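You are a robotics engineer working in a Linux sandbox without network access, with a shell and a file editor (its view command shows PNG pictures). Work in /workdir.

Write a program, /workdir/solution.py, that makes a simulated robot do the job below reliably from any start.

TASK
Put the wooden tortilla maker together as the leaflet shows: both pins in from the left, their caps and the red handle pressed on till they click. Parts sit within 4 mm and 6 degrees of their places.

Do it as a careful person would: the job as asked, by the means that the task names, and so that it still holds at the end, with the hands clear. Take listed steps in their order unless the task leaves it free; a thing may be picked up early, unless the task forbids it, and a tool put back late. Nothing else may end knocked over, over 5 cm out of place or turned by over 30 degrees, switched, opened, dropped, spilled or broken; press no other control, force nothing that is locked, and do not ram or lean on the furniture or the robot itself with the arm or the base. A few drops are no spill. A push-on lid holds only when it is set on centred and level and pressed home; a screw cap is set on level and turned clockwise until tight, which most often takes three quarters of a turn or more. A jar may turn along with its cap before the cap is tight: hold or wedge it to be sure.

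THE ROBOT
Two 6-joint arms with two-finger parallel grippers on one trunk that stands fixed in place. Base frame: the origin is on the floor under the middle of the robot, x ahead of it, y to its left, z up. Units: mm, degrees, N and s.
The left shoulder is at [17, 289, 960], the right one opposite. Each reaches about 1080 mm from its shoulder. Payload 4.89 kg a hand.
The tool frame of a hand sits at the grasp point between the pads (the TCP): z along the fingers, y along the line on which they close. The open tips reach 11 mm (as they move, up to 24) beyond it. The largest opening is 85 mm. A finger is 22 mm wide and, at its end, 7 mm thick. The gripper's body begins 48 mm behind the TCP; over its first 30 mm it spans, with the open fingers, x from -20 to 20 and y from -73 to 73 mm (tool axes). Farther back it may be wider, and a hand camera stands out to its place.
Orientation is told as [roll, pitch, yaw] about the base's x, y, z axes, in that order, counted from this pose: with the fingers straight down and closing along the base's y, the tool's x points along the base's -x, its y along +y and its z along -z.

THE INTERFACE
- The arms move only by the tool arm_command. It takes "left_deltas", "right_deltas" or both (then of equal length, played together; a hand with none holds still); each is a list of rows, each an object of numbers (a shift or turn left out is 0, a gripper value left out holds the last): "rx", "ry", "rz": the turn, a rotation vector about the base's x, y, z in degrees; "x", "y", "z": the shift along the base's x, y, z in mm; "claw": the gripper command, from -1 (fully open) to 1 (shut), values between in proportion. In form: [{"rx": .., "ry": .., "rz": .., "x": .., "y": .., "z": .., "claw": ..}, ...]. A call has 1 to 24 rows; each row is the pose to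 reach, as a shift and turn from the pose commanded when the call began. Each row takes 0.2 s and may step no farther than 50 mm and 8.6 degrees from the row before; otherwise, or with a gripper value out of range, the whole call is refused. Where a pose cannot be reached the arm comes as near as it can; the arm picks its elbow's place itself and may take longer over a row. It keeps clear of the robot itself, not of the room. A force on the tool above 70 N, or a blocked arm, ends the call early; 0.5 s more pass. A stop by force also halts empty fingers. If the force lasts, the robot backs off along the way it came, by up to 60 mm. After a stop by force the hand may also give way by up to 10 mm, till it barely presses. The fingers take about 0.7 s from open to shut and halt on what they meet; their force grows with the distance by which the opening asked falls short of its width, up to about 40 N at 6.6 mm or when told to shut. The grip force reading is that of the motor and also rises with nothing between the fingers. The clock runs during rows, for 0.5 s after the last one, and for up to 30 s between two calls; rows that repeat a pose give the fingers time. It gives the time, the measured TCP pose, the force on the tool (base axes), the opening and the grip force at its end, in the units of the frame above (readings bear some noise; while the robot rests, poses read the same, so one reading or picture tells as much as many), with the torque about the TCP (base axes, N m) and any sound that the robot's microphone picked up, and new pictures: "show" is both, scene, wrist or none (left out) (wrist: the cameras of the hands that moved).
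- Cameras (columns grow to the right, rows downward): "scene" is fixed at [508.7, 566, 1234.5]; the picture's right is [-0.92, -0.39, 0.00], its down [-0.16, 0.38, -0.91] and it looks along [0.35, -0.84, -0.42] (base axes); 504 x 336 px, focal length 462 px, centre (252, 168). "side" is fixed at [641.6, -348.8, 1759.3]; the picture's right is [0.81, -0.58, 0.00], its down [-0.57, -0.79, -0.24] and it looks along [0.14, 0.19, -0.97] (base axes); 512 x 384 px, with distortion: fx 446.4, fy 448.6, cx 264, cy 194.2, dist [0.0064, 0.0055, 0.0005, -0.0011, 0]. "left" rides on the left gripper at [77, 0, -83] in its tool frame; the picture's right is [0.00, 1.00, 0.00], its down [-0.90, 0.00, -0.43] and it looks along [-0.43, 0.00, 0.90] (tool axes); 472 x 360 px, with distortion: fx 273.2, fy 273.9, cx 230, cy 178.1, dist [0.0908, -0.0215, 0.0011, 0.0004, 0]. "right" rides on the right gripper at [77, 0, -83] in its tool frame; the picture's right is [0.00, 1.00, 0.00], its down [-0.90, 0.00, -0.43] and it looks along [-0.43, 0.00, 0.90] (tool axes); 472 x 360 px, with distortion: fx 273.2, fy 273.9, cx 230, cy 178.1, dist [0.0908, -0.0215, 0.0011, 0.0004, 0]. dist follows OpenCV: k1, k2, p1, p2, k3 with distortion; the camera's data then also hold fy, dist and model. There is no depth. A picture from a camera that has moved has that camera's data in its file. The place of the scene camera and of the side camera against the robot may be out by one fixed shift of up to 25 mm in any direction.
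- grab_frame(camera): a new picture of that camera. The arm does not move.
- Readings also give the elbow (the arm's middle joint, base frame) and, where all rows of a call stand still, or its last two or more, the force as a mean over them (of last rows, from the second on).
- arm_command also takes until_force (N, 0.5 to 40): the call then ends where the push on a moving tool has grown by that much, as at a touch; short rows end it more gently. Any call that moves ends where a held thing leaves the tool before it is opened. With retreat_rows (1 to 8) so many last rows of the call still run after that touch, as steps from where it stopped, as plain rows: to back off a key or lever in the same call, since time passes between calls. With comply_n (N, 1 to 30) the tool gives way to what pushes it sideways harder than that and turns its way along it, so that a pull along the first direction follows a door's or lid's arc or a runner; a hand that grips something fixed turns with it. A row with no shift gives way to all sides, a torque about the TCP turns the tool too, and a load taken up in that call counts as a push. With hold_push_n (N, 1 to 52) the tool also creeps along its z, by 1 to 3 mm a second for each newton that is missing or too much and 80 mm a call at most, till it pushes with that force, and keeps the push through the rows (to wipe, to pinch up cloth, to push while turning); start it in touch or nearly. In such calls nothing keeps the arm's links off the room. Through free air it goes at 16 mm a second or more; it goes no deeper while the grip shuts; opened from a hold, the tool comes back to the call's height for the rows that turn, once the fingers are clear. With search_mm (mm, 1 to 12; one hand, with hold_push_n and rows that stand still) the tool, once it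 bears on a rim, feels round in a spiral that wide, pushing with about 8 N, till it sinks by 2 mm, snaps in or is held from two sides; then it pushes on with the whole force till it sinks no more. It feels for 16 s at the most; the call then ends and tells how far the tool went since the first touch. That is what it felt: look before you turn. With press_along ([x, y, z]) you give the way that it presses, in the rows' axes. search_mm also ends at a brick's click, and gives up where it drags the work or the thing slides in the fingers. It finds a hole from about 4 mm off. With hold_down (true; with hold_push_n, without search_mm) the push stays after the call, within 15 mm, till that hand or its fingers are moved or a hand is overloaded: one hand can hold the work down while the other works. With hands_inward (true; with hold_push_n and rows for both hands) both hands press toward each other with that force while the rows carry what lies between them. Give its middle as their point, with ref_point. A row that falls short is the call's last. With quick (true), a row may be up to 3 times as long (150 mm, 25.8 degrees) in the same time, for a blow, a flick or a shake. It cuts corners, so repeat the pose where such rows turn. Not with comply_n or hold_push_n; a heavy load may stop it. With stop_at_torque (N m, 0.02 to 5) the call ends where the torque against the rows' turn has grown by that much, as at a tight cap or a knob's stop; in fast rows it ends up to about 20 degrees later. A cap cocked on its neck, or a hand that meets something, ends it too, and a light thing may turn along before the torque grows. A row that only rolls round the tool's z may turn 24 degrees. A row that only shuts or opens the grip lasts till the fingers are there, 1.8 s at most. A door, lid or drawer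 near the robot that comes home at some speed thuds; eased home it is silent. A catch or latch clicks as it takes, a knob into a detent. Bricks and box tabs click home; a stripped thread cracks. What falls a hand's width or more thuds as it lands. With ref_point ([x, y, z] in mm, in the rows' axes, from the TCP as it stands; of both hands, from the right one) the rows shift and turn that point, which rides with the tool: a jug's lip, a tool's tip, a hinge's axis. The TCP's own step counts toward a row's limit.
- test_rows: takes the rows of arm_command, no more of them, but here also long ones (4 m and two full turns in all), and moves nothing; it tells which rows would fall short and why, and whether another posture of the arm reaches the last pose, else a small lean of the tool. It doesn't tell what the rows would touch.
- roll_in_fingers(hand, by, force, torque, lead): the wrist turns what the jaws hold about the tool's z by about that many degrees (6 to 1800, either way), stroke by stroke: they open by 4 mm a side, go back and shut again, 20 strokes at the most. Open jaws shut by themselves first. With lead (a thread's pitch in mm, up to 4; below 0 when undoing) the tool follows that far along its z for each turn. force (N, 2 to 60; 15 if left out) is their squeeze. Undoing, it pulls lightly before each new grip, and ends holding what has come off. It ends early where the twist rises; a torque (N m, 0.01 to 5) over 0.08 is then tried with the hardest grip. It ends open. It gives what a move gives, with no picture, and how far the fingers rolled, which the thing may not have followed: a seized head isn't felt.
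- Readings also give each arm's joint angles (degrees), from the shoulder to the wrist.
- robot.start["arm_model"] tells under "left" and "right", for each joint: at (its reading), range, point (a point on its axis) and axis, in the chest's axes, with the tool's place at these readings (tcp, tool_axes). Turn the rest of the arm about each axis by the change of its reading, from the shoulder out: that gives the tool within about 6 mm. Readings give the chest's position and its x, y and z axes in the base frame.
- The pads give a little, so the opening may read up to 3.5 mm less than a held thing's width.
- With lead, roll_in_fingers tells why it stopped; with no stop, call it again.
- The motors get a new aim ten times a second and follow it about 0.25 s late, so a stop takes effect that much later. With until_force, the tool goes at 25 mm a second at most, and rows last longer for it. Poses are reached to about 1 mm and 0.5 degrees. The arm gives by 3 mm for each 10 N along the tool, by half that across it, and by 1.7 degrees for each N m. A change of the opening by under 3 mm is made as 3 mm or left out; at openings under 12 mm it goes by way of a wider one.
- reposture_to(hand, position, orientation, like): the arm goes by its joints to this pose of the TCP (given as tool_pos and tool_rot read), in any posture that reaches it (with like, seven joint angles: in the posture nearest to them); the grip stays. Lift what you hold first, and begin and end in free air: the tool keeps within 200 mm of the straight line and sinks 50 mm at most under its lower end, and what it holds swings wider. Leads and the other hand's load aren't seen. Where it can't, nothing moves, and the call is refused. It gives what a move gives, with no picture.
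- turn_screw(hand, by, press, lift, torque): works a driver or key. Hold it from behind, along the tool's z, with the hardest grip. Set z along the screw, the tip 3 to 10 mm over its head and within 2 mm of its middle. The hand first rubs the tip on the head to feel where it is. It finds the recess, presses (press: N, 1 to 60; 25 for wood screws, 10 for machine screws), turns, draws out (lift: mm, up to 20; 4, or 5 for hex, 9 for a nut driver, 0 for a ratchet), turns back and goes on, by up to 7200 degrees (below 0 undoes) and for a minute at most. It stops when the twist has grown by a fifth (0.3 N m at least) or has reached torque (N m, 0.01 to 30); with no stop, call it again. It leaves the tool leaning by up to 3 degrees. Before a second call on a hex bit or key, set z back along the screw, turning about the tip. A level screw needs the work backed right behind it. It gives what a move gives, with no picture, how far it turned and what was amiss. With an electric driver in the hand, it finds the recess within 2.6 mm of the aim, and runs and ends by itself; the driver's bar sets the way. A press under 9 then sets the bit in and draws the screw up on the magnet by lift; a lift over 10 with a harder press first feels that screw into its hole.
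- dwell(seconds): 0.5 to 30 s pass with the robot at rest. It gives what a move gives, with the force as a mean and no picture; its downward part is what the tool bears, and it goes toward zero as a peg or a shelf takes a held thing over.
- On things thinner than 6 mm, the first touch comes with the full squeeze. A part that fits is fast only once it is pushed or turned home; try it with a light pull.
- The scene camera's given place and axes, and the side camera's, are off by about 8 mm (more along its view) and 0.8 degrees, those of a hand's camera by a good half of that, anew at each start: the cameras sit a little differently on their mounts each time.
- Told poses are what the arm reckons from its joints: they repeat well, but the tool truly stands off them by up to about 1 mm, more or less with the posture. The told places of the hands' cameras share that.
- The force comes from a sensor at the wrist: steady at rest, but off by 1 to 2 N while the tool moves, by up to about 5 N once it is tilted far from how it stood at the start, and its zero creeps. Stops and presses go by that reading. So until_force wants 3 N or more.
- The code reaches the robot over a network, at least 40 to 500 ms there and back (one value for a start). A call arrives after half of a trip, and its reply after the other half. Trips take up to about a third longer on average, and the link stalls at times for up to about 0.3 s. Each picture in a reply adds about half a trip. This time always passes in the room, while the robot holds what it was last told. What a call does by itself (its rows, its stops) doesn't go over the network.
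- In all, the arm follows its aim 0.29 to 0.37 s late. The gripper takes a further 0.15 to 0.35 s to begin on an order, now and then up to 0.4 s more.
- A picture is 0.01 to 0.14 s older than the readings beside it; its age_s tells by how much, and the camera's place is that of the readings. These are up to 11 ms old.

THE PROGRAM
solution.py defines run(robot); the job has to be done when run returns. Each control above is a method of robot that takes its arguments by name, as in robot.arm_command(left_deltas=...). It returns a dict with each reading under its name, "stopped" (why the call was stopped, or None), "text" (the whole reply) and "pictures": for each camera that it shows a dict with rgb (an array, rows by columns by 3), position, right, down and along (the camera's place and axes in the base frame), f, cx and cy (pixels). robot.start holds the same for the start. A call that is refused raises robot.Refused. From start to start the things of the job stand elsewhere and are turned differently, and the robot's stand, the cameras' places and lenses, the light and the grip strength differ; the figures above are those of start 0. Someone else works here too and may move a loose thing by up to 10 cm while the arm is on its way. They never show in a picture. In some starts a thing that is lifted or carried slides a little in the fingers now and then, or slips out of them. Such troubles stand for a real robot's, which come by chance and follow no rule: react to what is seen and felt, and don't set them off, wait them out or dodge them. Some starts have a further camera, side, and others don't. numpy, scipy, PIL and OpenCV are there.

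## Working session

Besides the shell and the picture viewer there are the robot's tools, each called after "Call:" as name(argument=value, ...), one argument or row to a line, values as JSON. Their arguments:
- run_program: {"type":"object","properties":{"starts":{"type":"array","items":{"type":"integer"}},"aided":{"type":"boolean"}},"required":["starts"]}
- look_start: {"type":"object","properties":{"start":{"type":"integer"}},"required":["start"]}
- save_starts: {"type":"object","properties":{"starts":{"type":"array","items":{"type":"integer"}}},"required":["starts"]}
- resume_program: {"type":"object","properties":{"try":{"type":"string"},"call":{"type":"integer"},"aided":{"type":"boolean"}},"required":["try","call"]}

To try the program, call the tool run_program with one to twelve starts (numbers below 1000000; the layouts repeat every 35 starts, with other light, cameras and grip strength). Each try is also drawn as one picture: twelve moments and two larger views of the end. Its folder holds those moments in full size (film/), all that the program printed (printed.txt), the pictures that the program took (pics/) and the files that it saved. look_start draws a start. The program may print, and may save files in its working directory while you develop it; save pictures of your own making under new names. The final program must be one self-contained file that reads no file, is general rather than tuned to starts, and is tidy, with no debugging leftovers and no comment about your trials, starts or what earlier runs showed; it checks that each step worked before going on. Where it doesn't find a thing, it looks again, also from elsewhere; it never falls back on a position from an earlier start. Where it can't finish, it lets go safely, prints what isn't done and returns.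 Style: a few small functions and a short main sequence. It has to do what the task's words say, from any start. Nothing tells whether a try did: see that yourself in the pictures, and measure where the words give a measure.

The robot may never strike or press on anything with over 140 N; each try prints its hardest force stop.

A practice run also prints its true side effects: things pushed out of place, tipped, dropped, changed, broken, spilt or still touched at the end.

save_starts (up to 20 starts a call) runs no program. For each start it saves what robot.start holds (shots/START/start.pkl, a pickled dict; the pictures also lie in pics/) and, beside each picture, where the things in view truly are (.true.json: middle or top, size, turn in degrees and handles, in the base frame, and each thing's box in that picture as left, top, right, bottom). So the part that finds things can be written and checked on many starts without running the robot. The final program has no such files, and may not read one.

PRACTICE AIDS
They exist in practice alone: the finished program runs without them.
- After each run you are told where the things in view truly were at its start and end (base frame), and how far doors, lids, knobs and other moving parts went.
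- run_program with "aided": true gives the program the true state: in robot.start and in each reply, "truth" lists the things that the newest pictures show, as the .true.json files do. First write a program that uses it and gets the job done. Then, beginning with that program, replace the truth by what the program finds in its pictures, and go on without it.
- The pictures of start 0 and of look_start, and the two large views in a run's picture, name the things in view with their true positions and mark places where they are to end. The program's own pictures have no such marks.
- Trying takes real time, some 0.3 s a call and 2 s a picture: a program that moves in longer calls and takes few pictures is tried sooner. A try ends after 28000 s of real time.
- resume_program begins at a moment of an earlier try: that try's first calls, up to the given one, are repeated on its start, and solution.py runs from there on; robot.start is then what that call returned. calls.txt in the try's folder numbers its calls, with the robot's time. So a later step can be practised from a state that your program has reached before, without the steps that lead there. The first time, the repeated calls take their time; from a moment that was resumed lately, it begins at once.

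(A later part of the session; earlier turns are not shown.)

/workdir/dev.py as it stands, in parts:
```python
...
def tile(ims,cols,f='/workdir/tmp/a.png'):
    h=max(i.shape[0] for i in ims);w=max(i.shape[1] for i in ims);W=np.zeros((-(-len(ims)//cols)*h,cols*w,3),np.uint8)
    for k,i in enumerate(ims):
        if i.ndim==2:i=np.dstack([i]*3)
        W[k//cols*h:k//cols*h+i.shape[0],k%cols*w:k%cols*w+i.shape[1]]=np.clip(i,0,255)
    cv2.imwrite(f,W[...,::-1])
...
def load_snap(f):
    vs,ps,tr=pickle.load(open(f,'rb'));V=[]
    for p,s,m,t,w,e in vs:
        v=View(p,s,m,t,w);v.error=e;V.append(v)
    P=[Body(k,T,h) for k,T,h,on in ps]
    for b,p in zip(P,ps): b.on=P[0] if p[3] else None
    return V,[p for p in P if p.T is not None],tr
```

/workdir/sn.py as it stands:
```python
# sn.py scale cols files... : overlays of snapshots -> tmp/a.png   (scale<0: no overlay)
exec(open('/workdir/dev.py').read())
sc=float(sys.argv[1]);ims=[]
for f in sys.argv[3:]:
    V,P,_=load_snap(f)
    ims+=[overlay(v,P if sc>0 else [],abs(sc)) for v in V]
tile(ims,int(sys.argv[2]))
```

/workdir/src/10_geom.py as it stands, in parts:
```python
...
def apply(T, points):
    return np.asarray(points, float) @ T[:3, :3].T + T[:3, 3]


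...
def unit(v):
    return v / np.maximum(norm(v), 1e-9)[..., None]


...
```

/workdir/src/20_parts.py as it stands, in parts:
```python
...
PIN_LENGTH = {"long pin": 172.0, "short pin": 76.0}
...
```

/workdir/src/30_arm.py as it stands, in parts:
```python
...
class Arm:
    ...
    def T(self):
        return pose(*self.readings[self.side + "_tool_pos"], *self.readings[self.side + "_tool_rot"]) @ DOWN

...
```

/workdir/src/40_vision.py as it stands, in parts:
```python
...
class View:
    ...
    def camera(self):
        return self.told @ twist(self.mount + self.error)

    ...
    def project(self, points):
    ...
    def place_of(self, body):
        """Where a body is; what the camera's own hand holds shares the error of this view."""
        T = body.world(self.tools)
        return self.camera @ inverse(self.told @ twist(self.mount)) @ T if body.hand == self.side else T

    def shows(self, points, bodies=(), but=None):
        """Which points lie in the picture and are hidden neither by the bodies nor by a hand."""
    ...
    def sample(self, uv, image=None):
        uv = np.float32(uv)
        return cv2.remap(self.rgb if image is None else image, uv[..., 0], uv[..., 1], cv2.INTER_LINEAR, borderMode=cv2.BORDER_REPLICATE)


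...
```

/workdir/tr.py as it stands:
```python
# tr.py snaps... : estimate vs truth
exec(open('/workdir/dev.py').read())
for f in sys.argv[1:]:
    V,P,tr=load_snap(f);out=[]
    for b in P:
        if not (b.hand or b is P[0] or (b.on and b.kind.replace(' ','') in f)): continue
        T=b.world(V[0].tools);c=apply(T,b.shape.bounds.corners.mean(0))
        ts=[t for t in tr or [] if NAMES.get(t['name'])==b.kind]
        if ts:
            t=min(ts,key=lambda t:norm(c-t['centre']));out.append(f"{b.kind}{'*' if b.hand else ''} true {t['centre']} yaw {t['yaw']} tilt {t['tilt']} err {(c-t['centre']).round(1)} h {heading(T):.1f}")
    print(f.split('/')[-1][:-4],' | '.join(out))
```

```bash
cd /workdir; for s in 44 37; do echo == $s; grep -v "found " runs/025_start$s/log.txt | sed -n 1,8p | cut -c1-170; grep "found top" runs/025_start$s/log.txt | head -2; done; echo == 44b; grep -B6 -A8 "TROUBLE the short" runs/025_start44/log.txt | cut -c1-150; echo == 55; grep -v "found [^t]" runs/025_start55/log.txt | sed -n 1,22p | cut -c1-200; echo == 41 42; grep -h -B4 "CHECK lever" runs/025_start4[12]/log.txt | cut -c1-150 | sed -n '1,5p;37,41p'; echo == 61; grep -v "found [^b]\|found block\|CHECKP" runs/025_start61/log.txt | sed -n '/drag (/,$p' | cut -c1-130
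```

```text
== 44
[40] CHECKPOINT 0 18
[58] plan top board right (80.1 0.0 39.0 | 0.0 -10.0 0.0) 85 [0. 0. 0.] [0. 0. 0.]
[64] hover top board 0.7 (0.1 -0.1 0.0 | 0.0 0.0 -0.0)
[70]   ! right ['stopped in row 8 (right hand): UF']
[70] TROUBLE the fingers met something at the top board 24
[70] CHECKPOINT t24 24
[126] plan top board right (80.0 0.0 37.3 | 0.0 0.0 0.0) 85 [0. 0. 0.] [0. 0. 0.]
[132] hover top board 0.78 (-0.1 -0.2 0.0 | 0.0 0.0 0.0)
[40] found top board 0.44 (array([817., -71.]), 1)
[112] found top board 0.42 (array([770., -24.]), 2)
== 37
[37] CHECKPOINT 0 18
[37] plan top board left (125.0 -35.1 45.9 | 31.3 31.3 -86.0) 38 [0. 0. 0.] [0. 0. 0.]
[58] hover top board 0.8 (-1.6 -0.4 0.0 | 0.0 0.0 0.0)
[64]   ! left ['stopped in row 8 (left hand): UF']
[64] TROUBLE the fingers met something at the top board 23
[64] CHECKPOINT t23 23
[110] TROUBLE there is no way to take the top board to its place 45
[110] CHECKPOINT t45 45
[37] found top board 0.49 (array([1067.,    1.]), -179)
[110] found top board 0.38 (array([1106.,   82.]), -178)
== 44b
[488]   base (0.2 0.4 0.0 | 0.0 0.0 0.1) [0.7  0.65]
[488]   locate lever 0.69 (0.9 0.3 0.0 | 0.0 0.0 0.2) 0.70 (1.5 -0.2 -0.6 | -2.8 -0.0 0.2)
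[488] CHECK lever 0.7 (1.5 -0.2 -0.6 | -2.8 -0.0 0.2)
[488] CHECKPOINT 6 185
[492] plan short pin left (15.0 0.0 21.0 | 0.0 0.0 0.0) 22 [-7.  0.  0.] [35.  0.  0.]
[498] hover short pin 0.1 (-0.2 -0.8 -0.0 | 0.6 -0.0 -9.4)
[498] TROUBLE the short pin is no longer where it was 188
[498] CHECKPOINT t188 188
[548] found bottom board 0.48 (array([ 801., -202.]), 1)
[548] found handle 0.68 (array([ 749., -530.]), -121)
[548] found cap 0.52 (array([ 860., -562.]), 68)
[548] found short pin 0.38 (array([ 905., -496.]), -93)
[558] plan short pin right (15.0 0.0 18.0 | 0.0 0.0 0.0) 30 [0. 0. 0.] [0. 0. 0.]
[564] hover short pin 0.62 (0.5 1.1 0.0 | 0.0 0.0 -0.6)
[571] gripped 8.1 [ 0.37 -0.02  0.67] 35.1 (-0.3 -0.1 0.2 | -0.1 -0.1 -0.0)
== 55
[36] found top board 0.51 (array([919.,  29.]), -160)
[36] CHECKPOINT 0 18
[53] plan top board right (125.0 0.0 44.5 | 0.0 0.0 90.0) 38 [0. 0. 0.] [0. 0. 0.]
[60] hover top board 0.74 (0.7 -1.3 0.0 | 0.0 0.0 -0.0)
[67] gripped 17.9 [ 0.87 -0.34  0.67] 40.6 (-0.2 0.5 -0.4 | -0.1 -0.1 -0.0)
[68]   ! right ['stopped in row 6 (right hand): the held thing left the tool; the commanded pose is now the measured one']
[68] TROUBLE the right arm was stopped on its way 26
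[68] CHECKPOINT t26 26
[105] found top board 0.28 (array([893.,  20.]), -160)
[117] plan top board right (125.0 0.0 44.5 | 0.0 0.0 90.0) 38 [0. 0. 0.] [0. 0. 0.]
[125] hover top board 0.35 (0.7 -1.4 0.0 | 0.0 0.0 -0.1)
[130]   ! right ['stopped in row 7 (right hand): UF']
[130] TROUBLE the fingers met something at the top board 51
[130] CHECKPOINT t51 51
[171] found top board 0.28 (array([893.,  20.]), -160)
[183] plan top board right (125.0 0.0 44.5 | 0.0 0.0 90.0) 38 [0. 0. 0.] [0. 0. 0.]
[189] hover top board 0.33 (0.8 -1.0 0.0 | 0.0 0.0 0.0)
[194]   ! right ['stopped in row 7 (right hand): UF']
[194] TROUBLE the fingers met something at the top board 78
[194] CHECKPOINT t78 78
[235] found top board 0.29 (array([893.,  20.]), -160)
[247] plan top board right (125.0 0.0 44.5 | 0.0 0.0 90.0) 38 [0. 0. 0.] [0. 0. 0.]
== 41 42
[407] lead (0.2 -0.2 -0.1 | -0.0 0.2 0.0) [ 0.7 -0.6 -0.7] 23.9
[421] lead (-0.6 -0.3 0.5 | 0.1 0.1 -0.1) [-4.7 -1.6  0.9] 23.9
[427]   base (0.3 -0.0 0.0 | 0.0 0.0 0.0) [0.69 0.65]
[427]   locate lever 0.74 (1.1 0.2 0.0 | 0.0 0.0 0.1) 0.76 (1.7 -0.6 -0.7 | -4.0 0.1 0.1)
[427] CHECK lever 0.76 (1.7 -0.6 -0.7 | -4.0 0.1 0.1)
[371] lead (0.1 0.5 -0.4 | -0.0 0.3 0.3) [ 0.3 -0.4 -0.7] 23.9
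[385] lead (-0.3 -0.0 0.9 | -0.0 -0.2 -0.0) [-1.7 -0.3 -0.1] 23.9
[389]   base (0.2 0.1 0.0 | 0.0 0.0 0.0) [0.75 0.66]
[389]   locate lever 0.72 (1.1 0.2 0.0 | 0.0 0.0 0.0) 0.74 (1.6 -0.3 -0.4 | -2.9 -0.1 -0.0)
[389] CHECK lever 0.74 (1.6 -0.3 -0.4 | -2.9 -0.1 -0.0)
== 61
[113] drag (912, -200, -15)
[113] plan bottom board right (92.3 0.0 72.6 | -31.3 -0.0 177.3) 85 [0. 0. 0.] [0. 0. 0.]
[122] hover bottom board 0.68 (-0.7 1.1 0.0 | 0.0 0.0 -0.2)
[129] gripped 63.9 [-1.15 -0.15  1.53] 25.8 (0.1 0.1 -0.6 | -0.2 -0.1 0.0)
[138]   ! right ['stopped in row 24 (right hand): the held thing left the tool; the commanded pose is now the measured one']
[138] dragged (1.6 -3.4 5.8 | -0.1 0.4 -65.1) [-0.4  0.4 -0.8] 27.6
[143]   base (-5.5 0.5 0.0 | 0.0 0.0 0.8) [0.08]
[143] TROUBLE the bottom board is no longer where it was 57
[183] found bottom board 0.4 (array([ 954., -177.]), -121)
[183] drag (872, -180, 0)
[196] plan bottom board right (93.4 0.0 71.5 | 0.0 -10.0 0.0) 85 [0. 0. 0.] [0. 0. 0.]
[202] hover bottom board 0.47 (-0.7 -0.3 0.0 | 0.0 0.0 -0.3)
[209] gripped 63.9 [-0.35 -0.36  0.84] 26.0 (-0.6 0.0 -0.7 | -0.1 -0.2 -0.1)
[217]   ! right ['stopped in row 20 (right hand): the held thing left the tool; the commanded pose is now the measured one']
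[217] dragged (0.8 -3.6 3.2 | -0.1 -0.0 -60.9) [ 0.3  0.8 -1.1] 29.2
[222]   base (-0.3 2.1 0.0 | 0.0 0.0 0.9) [0.09]
[222] TROUBLE the bottom board is no longer where it was 89
[262] found bottom board 0.44 (array([ 893., -147.]), -96)
[262] drag (892, -140, 0)
[274] plan bottom board right (92.3 0.0 72.6 | 0.0 -20.0 0.0) 85 [0. 0. 0.] [0. 0. 0.]
[279] hover bottom board 0.56 (-0.9 -0.7 0.0 | 0.0 0.0 0.2)
[286] gripped 63.9 [-0.43  0.17  0.  ] 25.8 (-0.3 -0.4 -0.6 | 0.0 -0.0 0.3)
[294] dragged (-0.1 1.3 -0.9 | -0.3 0.1 -1.0) [0.4 2.8 0.8] 70.4
[298]   base (-3.6 2.2 0.0 | 0.0 0.0 -0.1) [0.17]
[298] TROUBLE the bottom board is no longer where it was 121
[335] found bottom board 0.52 (array([ 889., -108.]), -19)
[335] drag (892, -140, 0)
[347] plan bottom board right (92.3 0.0 72.6 | 0.0 -20.0 0.0) 85 [0. 0. 0.] [0. 0. 0.]
[353] hover bottom board 0.63 (-1.1 0.1 0.0 | 0.0 0.0 -0.3)
[360] gripped 63.9 [0.34 0.81 1.65] 25.6 (-0.8 -0.3 -0.2 | 0.0 -0.2 -0.3)
[363] dragged (-0.7 2.0 -1.6 | -0.4 0.4 -1.1) [-0.9  3.4  0.5] 66.7
[367]   base (-1.7 7.7 0.0 | 0.0 0.0 -4.1) [0.34]
[367] TROUBLE the bottom board did not slide all the way 152
[404] found bottom board 0.56 (array([ 890., -125.]), -8)
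[404] drag (892, -140, 0)
[416] plan bottom board right (92.3 0.0 72.6 | 0.0 -20.0 0.0) 85 [0. 0. 0.] [0. 0. 0.]
[422] hover bottom board 0.65 (-0.6 -0.2 0.0 | 0.0 0.0 -0.4)
[429] gripped 63.9 [0.76 0.95 1.3 ] 25.9 (0.3 -0.0 0.2 | -0.0 0.0 -0.1)
[430] dragged (-0.4 1.7 -1.5 | -0.3 0.0 -0.9) [0.6 2.7 1. ] 65.1
[435]   base (-0.7 6.2 0.0 | 0.0 0.0 -3.4) [0.63]
[435] TROUBLE the bottom board did not slide all the way 183
[472] found bottom board 0.56 (array([ 891., -132.]), -4)
[472] plan long pin left (101.3 0.0 21.0 | 0.0 -10.0 0.0) 30 [0. 0. 0.] [0. 0. 0.]
[486] hover long pin 0.62 (-0.7 -2.3 -0.0 | -0.0 0.0 0.7)
[493] gripped 8.1 [-0.7   0.94  0.3 ] 26.0 (0.1 0.0 -0.3 | 0.0 -0.2 0.2)
[496] vantage right 17.5 40 0 -50
[502]   base (-0.5 -1.0 0.0 | 0.0 0.0 -0.0) [0.46 0.7 ]
[502]   locate long pin 0.15 (-0.3 0.0 -0.2 | -0.0 -0.0 -0.0) 0.38 (-1.0 0.1 -2.9 | 0.1 -1.8 0.3)
[502] aim (1.2 1.4 40.0 | -0.2 -1.6 -0.3)
[505] lead (0.2 1.0 -0.3 | 0.1 -0.3 -0.3) [-0.7  1.2 -0.3] 8.1
[506]   base (0.4 -0.6 0.0 | 0.0 0.0 -0.1) [0.54 0.71]
[506]   locate long pin 0.39 (-0.2 -0.0 0.4 | 0.0 0.0 0.2) 0.29 (-0.4 0.1 0.4 | 0.1 0.3 0.6)
[506] aim (0.3 0.8 -0.5 | 0.1 -0.3 -0.4)
[508] lead (0.4 0.0 -0.4 | -0.2 -0.0 0.0) [-0.6  0.8 -0.3] 8.1
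[518]   ! right ['stopped in row 6 (right hand): UF']
[518] touch (-0.9 0.2 0.0 | 0.1 0.1 0.1)
[526] lead (-2.6 0.2 3.7 | -0.1 0.6 -0.1) [-1.5  9.1  6. ] 8.1
[534]   ! left ['stopped in row 4 (left hand): the held thing left the tool; the commanded pose is now the measured one']
[534] lead (8.9 1.0 4.2 | 0.2 -0.0 -0.0) [-0.3  1.6  0.5] 0.0
[543] lead (-5.4 0.8 9.2 | 0.2 0.8 0.1) [-2.8 15.2 15.8] 0.0
[551] lead (2.2 0.7 2.3 | 0.4 -0.2 -0.1) [ 0.6 -2.4  6.4] 0.0
[556]   ! left ['stopped in row 23 (left hand): UF']
[556] lead (-28.5 0.4 7.3 | 0.2 0.7 0.2) [-1.1  0.6  0.5] 0.0
[561] lead (0.5 0.0 1.5 | 0.2 -0.1 0.1) [-2.3 -2.1  6.3] 0.0
[569] lead (-5.5 0.6 6.7 | 0.3 0.7 0.2) [-0.8 11.9 12.4] 0.0
[577] lead (0.8 -0.7 0.7 | 0.1 -0.0 0.1) [-2.1 -1.3  4.6] 0.0
[581]   ! left ['stopped in row 19 (left hand): UF']
[581] lead (-39.0 1.1 7.9 | 0.4 0.8 0.2) [-1.5  0.1  2.7] 0.0
[585] lead (0.5 -0.2 1.3 | 0.1 -0.2 0.1) [-0.4 -1.4  7.2] 0.0
[585] TROUBLE the long pin does not go into its place 235
```

```bash
cd /workdir
python3 tr.py runs/025_start61/s0*_longpin.pkl; python3 sn.py 2 2 $(ls runs/025_start61/s0*_longpin.pkl | head -1) runs/025_start55/s002_hover.pkl; python3 -c "
import cv2;a=cv2.imread('/workdir/tmp/a.png');cv2.imwrite('/workdir/tmp/a.png',cv2.resize(cv2.dilate(a,None,iterations=0),None,fx=.8,fy=.8,interpolation=cv2.INTER_AREA))"
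```

```text
s015_longpin bottom board true [891.0, -132.0, 788.0] yaw -94.0 tilt 0 err [-0.7  0.6  1.6] h -4.0 | long pin* true [805.0, 66.0, 814.0] yaw -92.0 tilt 85 err [0.3 1.8 5.2] h -94.3
s016_longpin bottom board true [891.0, -132.0, 788.0] yaw -94.0 tilt 0 err [-0.4  0.3  1.6] h -4.0 | long pin* true [805.0, 67.0, 772.0] yaw -88.0 tilt 86 err [0.  1.5 4.9] h -94.5
```

View /workdir/tmp/a.png

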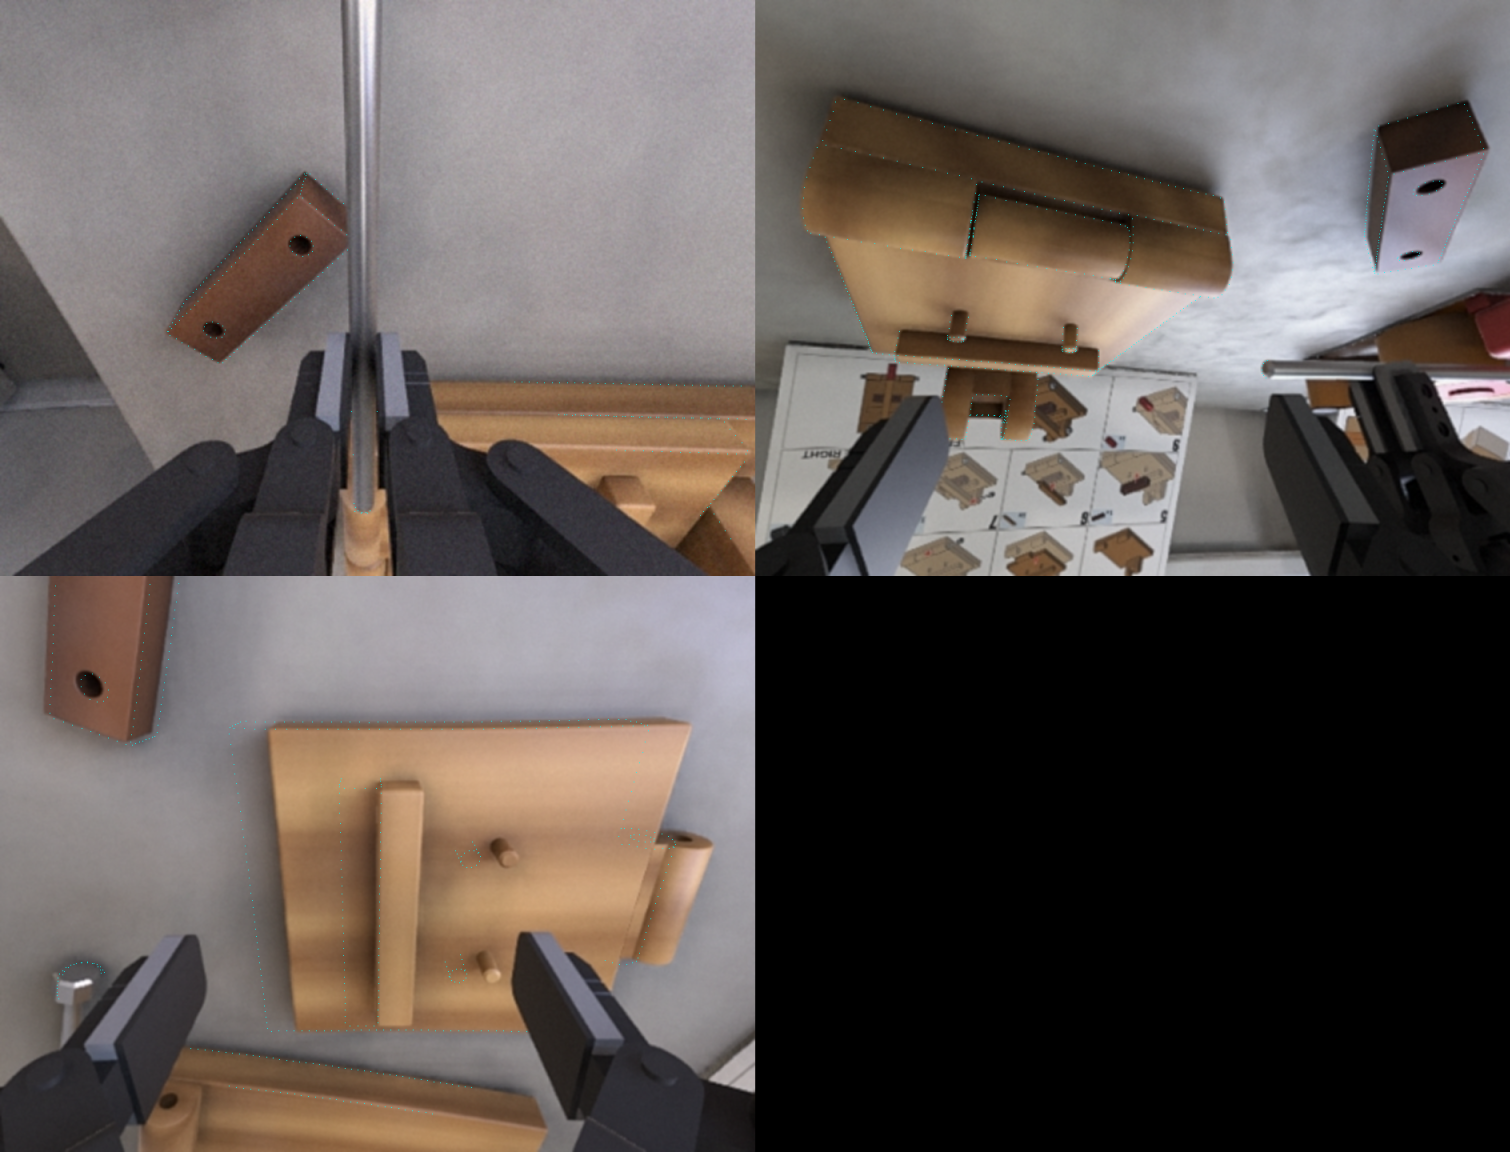

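```bash
cd /workdir && cat > tmp/pz.py <<'EOF'
exec(open('/workdir/dev.py').read())
ims=[]
for f in sys.argv[1:]:
    V,P,tr=load_snap(f);p=[b for b in P if b.hand][0]
    if len(V)<2: continue
    v=V[1];T=v.place_of(p);L=PIN_LENGTH[p.kind]
    r=unit(np.cross(T[:3,0],v.camera[:3,3]-T[:3,3]))
    x,y=np.meshgrid(np.arange(-25,195,.25),np.arange(-20,20,.25))
    pts=apply(T,np.stack([x,0*x,0*x],-1))+y[...,None]*r*-np.sign(r[2])
    im=v.sample(v.project(pts));im=(np.clip(im/255,0,1)**.7*255)
    sh=v.shows(apply(T,np.outer(x[0],[1,0,0])),P,but=p)&(x[0]>0)&(x[0]<L)
    for k in (64,96): im[k,sh&(np.arange(len(sh))%12<2)]=(0,255,0)
    im[-2:]=0
    ims.append(im)
tile(ims,2)
EOF
python3 tmp/pz.py $(ls runs/025_start{61,36,44,41,42,53}/s0*_longpin.pkl runs/025_start{36,44,53}/s0*_shortpin.pkl); python3 tr.py runs/025_start{36,44,41,42,53}/s0*pin.pkl | sed 's/bottom board.*| //'; grep -h "locate .* pin" runs/025_start{36,44,41,42,53}/log.txt
```

```text
s007_longpin long pin* true [822.0, -43.0, 817.0] yaw 6.0 tilt 90 err [-0.5  0.2  0.5] h -85.6
s008_longpin long pin* true [821.0, -42.0, 777.0] yaw 2.0 tilt 90 err [-0.7  1.  -0.2] h -85.6
s026_shortpin short pin* true [922.0, -45.0, 859.0] yaw 2.0 tilt 90 err [-0.5  1.9  0.1] h -88.5
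s027_shortpin short pin* true [922.0, -44.0, 819.0] yaw 3.0 tilt 91 err [-0.9  1.6 -0.2] h -88.5
s007_longpin long pin* true [807.0, -91.0, 817.0] yaw 179.0 tilt 90 err [-0.   1.5 -0.3] h -90.0
s008_longpin long pin* true [807.0, -91.0, 778.0] yaw -179.0 tilt 90 err [ 0.1  1.7 -0.4] h -89.8
s027_shortpin short pin* true [893.0, -105.0, 860.0] yaw 0.0 tilt 90 err [ 1.   1.4 -1. ] h -90.8
s028_shortpin short pin* true [895.0, -104.0, 820.0] yaw 3.0 tilt 91 err [ 0.3  1.9 -0.7] h -89.0
s006_longpin long pin* true [766.0, -57.0, 817.0] yaw -172.0 tilt 90 err [-0.1  0.7 -0.1] h -81.6
s007_longpin long pin* true [764.0, -55.0, 777.0] yaw -171.0 tilt 90 err [0.1 0.  0. ] h -81.0
s007_longpin long pin* true [749.0, -49.0, 814.0] yaw -76.0 tilt 86 err [-1.   3.6  4.3] h -75.6
s008_longpin long pin* true [749.0, -49.0, 772.0] yaw -93.0 tilt 90 err [-2.2  5.8  0.1] h -75.8
s009_longpin long pin* true [750.0, -54.0, 778.0] yaw -147.0 tilt 90 err [-1.3  6.3 -0.9] h -75.8
s007_longpin long pin* true [818.0, -37.0, 817.0] yaw -8.0 tilt 90 err [ 0.4  1.3 -0.5] h -96.4
s008_longpin long pin* true [818.0, -35.0, 777.0] yaw -5.0 tilt 90 err [ 0.4  1.4 -0.3] h -96.4
s026_shortpin short pin* true [926.0, -44.0, 859.0] yaw -1.0 tilt 90 err [-0.4  0.9  0.5] h -91.5
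s027_shortpin short pin* true [926.0, -42.0, 819.0] yaw 0.0 tilt 90 err [0.6 0.8 0.6] h -91.2
[161]   locate long pin 0.81 (-0.2 0.0 -0.3 | -0.0 0.2 0.0) 0.74 (1.1 -0.0 -0.4 | 0.1 0.1 0.3)
[166]   locate long pin 0.81 (0.3 -0.0 0.2 | 0.0 -0.1 0.0) 0.74 (0.5 -0.0 0.3 | 0.2 -0.2 -0.1)
[490]   locate short pin 0.72 (0.7 -0.1 -0.1 | -0.0 -0.5 -0.2) 0.66 (0.9 -0.2 -0.5 | 0.5 -0.4 -0.1)
[494]   locate short pin 0.72 (-0.3 0.0 0.3 | -0.0 0.0 -0.1) 0.66 (-0.6 -0.1 0.7 | -0.0 -0.4 0.1)
[202]   locate long pin 0.73 (0.0 0.1 0.1 | 0.0 0.2 0.2) 0.64 (-0.0 0.2 0.1 | 0.4 -0.1 0.6)
[206]   locate long pin 0.72 (0.4 0.2 0.0 | 0.0 -0.2 0.3) 0.66 (0.5 0.3 -0.1 | 0.2 -0.2 0.4)
[616]   locate short pin 0.39 (-0.0 0.2 0.2 | -0.0 -0.0 0.3) 0.42 (-0.5 0.4 0.8 | 0.2 -1.4 0.7)
[621]   locate short pin 0.64 (0.1 0.1 0.2 | -0.0 0.3 -0.0) 0.58 (0.1 0.2 0.2 | -0.1 0.7 -0.3)
[133]   locate long pin 0.81 (-0.3 0.0 0.1 | -0.0 0.0 -0.0) 0.72 (1.4 0.1 0.1 | 0.3 -0.0 -0.0)
[138]   locate long pin 0.75 (-0.8 0.0 -0.0 | -0.0 -0.0 -0.1) 0.74 (-1.7 0.0 -0.4 | -0.0 -0.2 0.1)
[143]   locate long pin 0.17 (0.1 -0.0 -0.1 | 0.0 -0.3 0.0) 0.64 (2.3 -0.1 -3.8 | -0.1 -4.4 -0.1)
[147]   locate long pin 0.12 (0.1 -0.0 0.3 | 0.0 -0.1 -0.0) 0.58 (3.4 -0.0 4.4 | -0.1 -0.2 0.3)
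[150]   locate long pin 0.72 (-0.0 -0.0 0.3 | 0.0 -0.1 0.0) 0.72 (-5.6 0.2 1.2 | 0.0 0.1 -0.3)
[154]   locate long pin 0.65 (0.5 -0.0 0.0 | 0.0 -0.4 0.0) 0.62 (2.7 0.2 0.1 | 0.2 -0.1 0.3)
[158]   locate long pin 0.81 (-0.1 -0.0 0.2 | 0.0 0.2 0.0) 0.74 (-0.4 0.0 0.1 | 0.1 0.4 -0.1)
[460]   locate short pin 0.68 (0.1 0.1 -0.2 | -0.0 -0.6 0.1) 0.61 (-0.1 0.1 -0.2 | 0.1 -1.1 0.1)
[464]   locate short pin 0.65 (0.1 0.1 0.2 | -0.0 -0.1 0.1) 0.60 (-0.4 0.0 1.0 | -0.1 -0.3 0.2)
```

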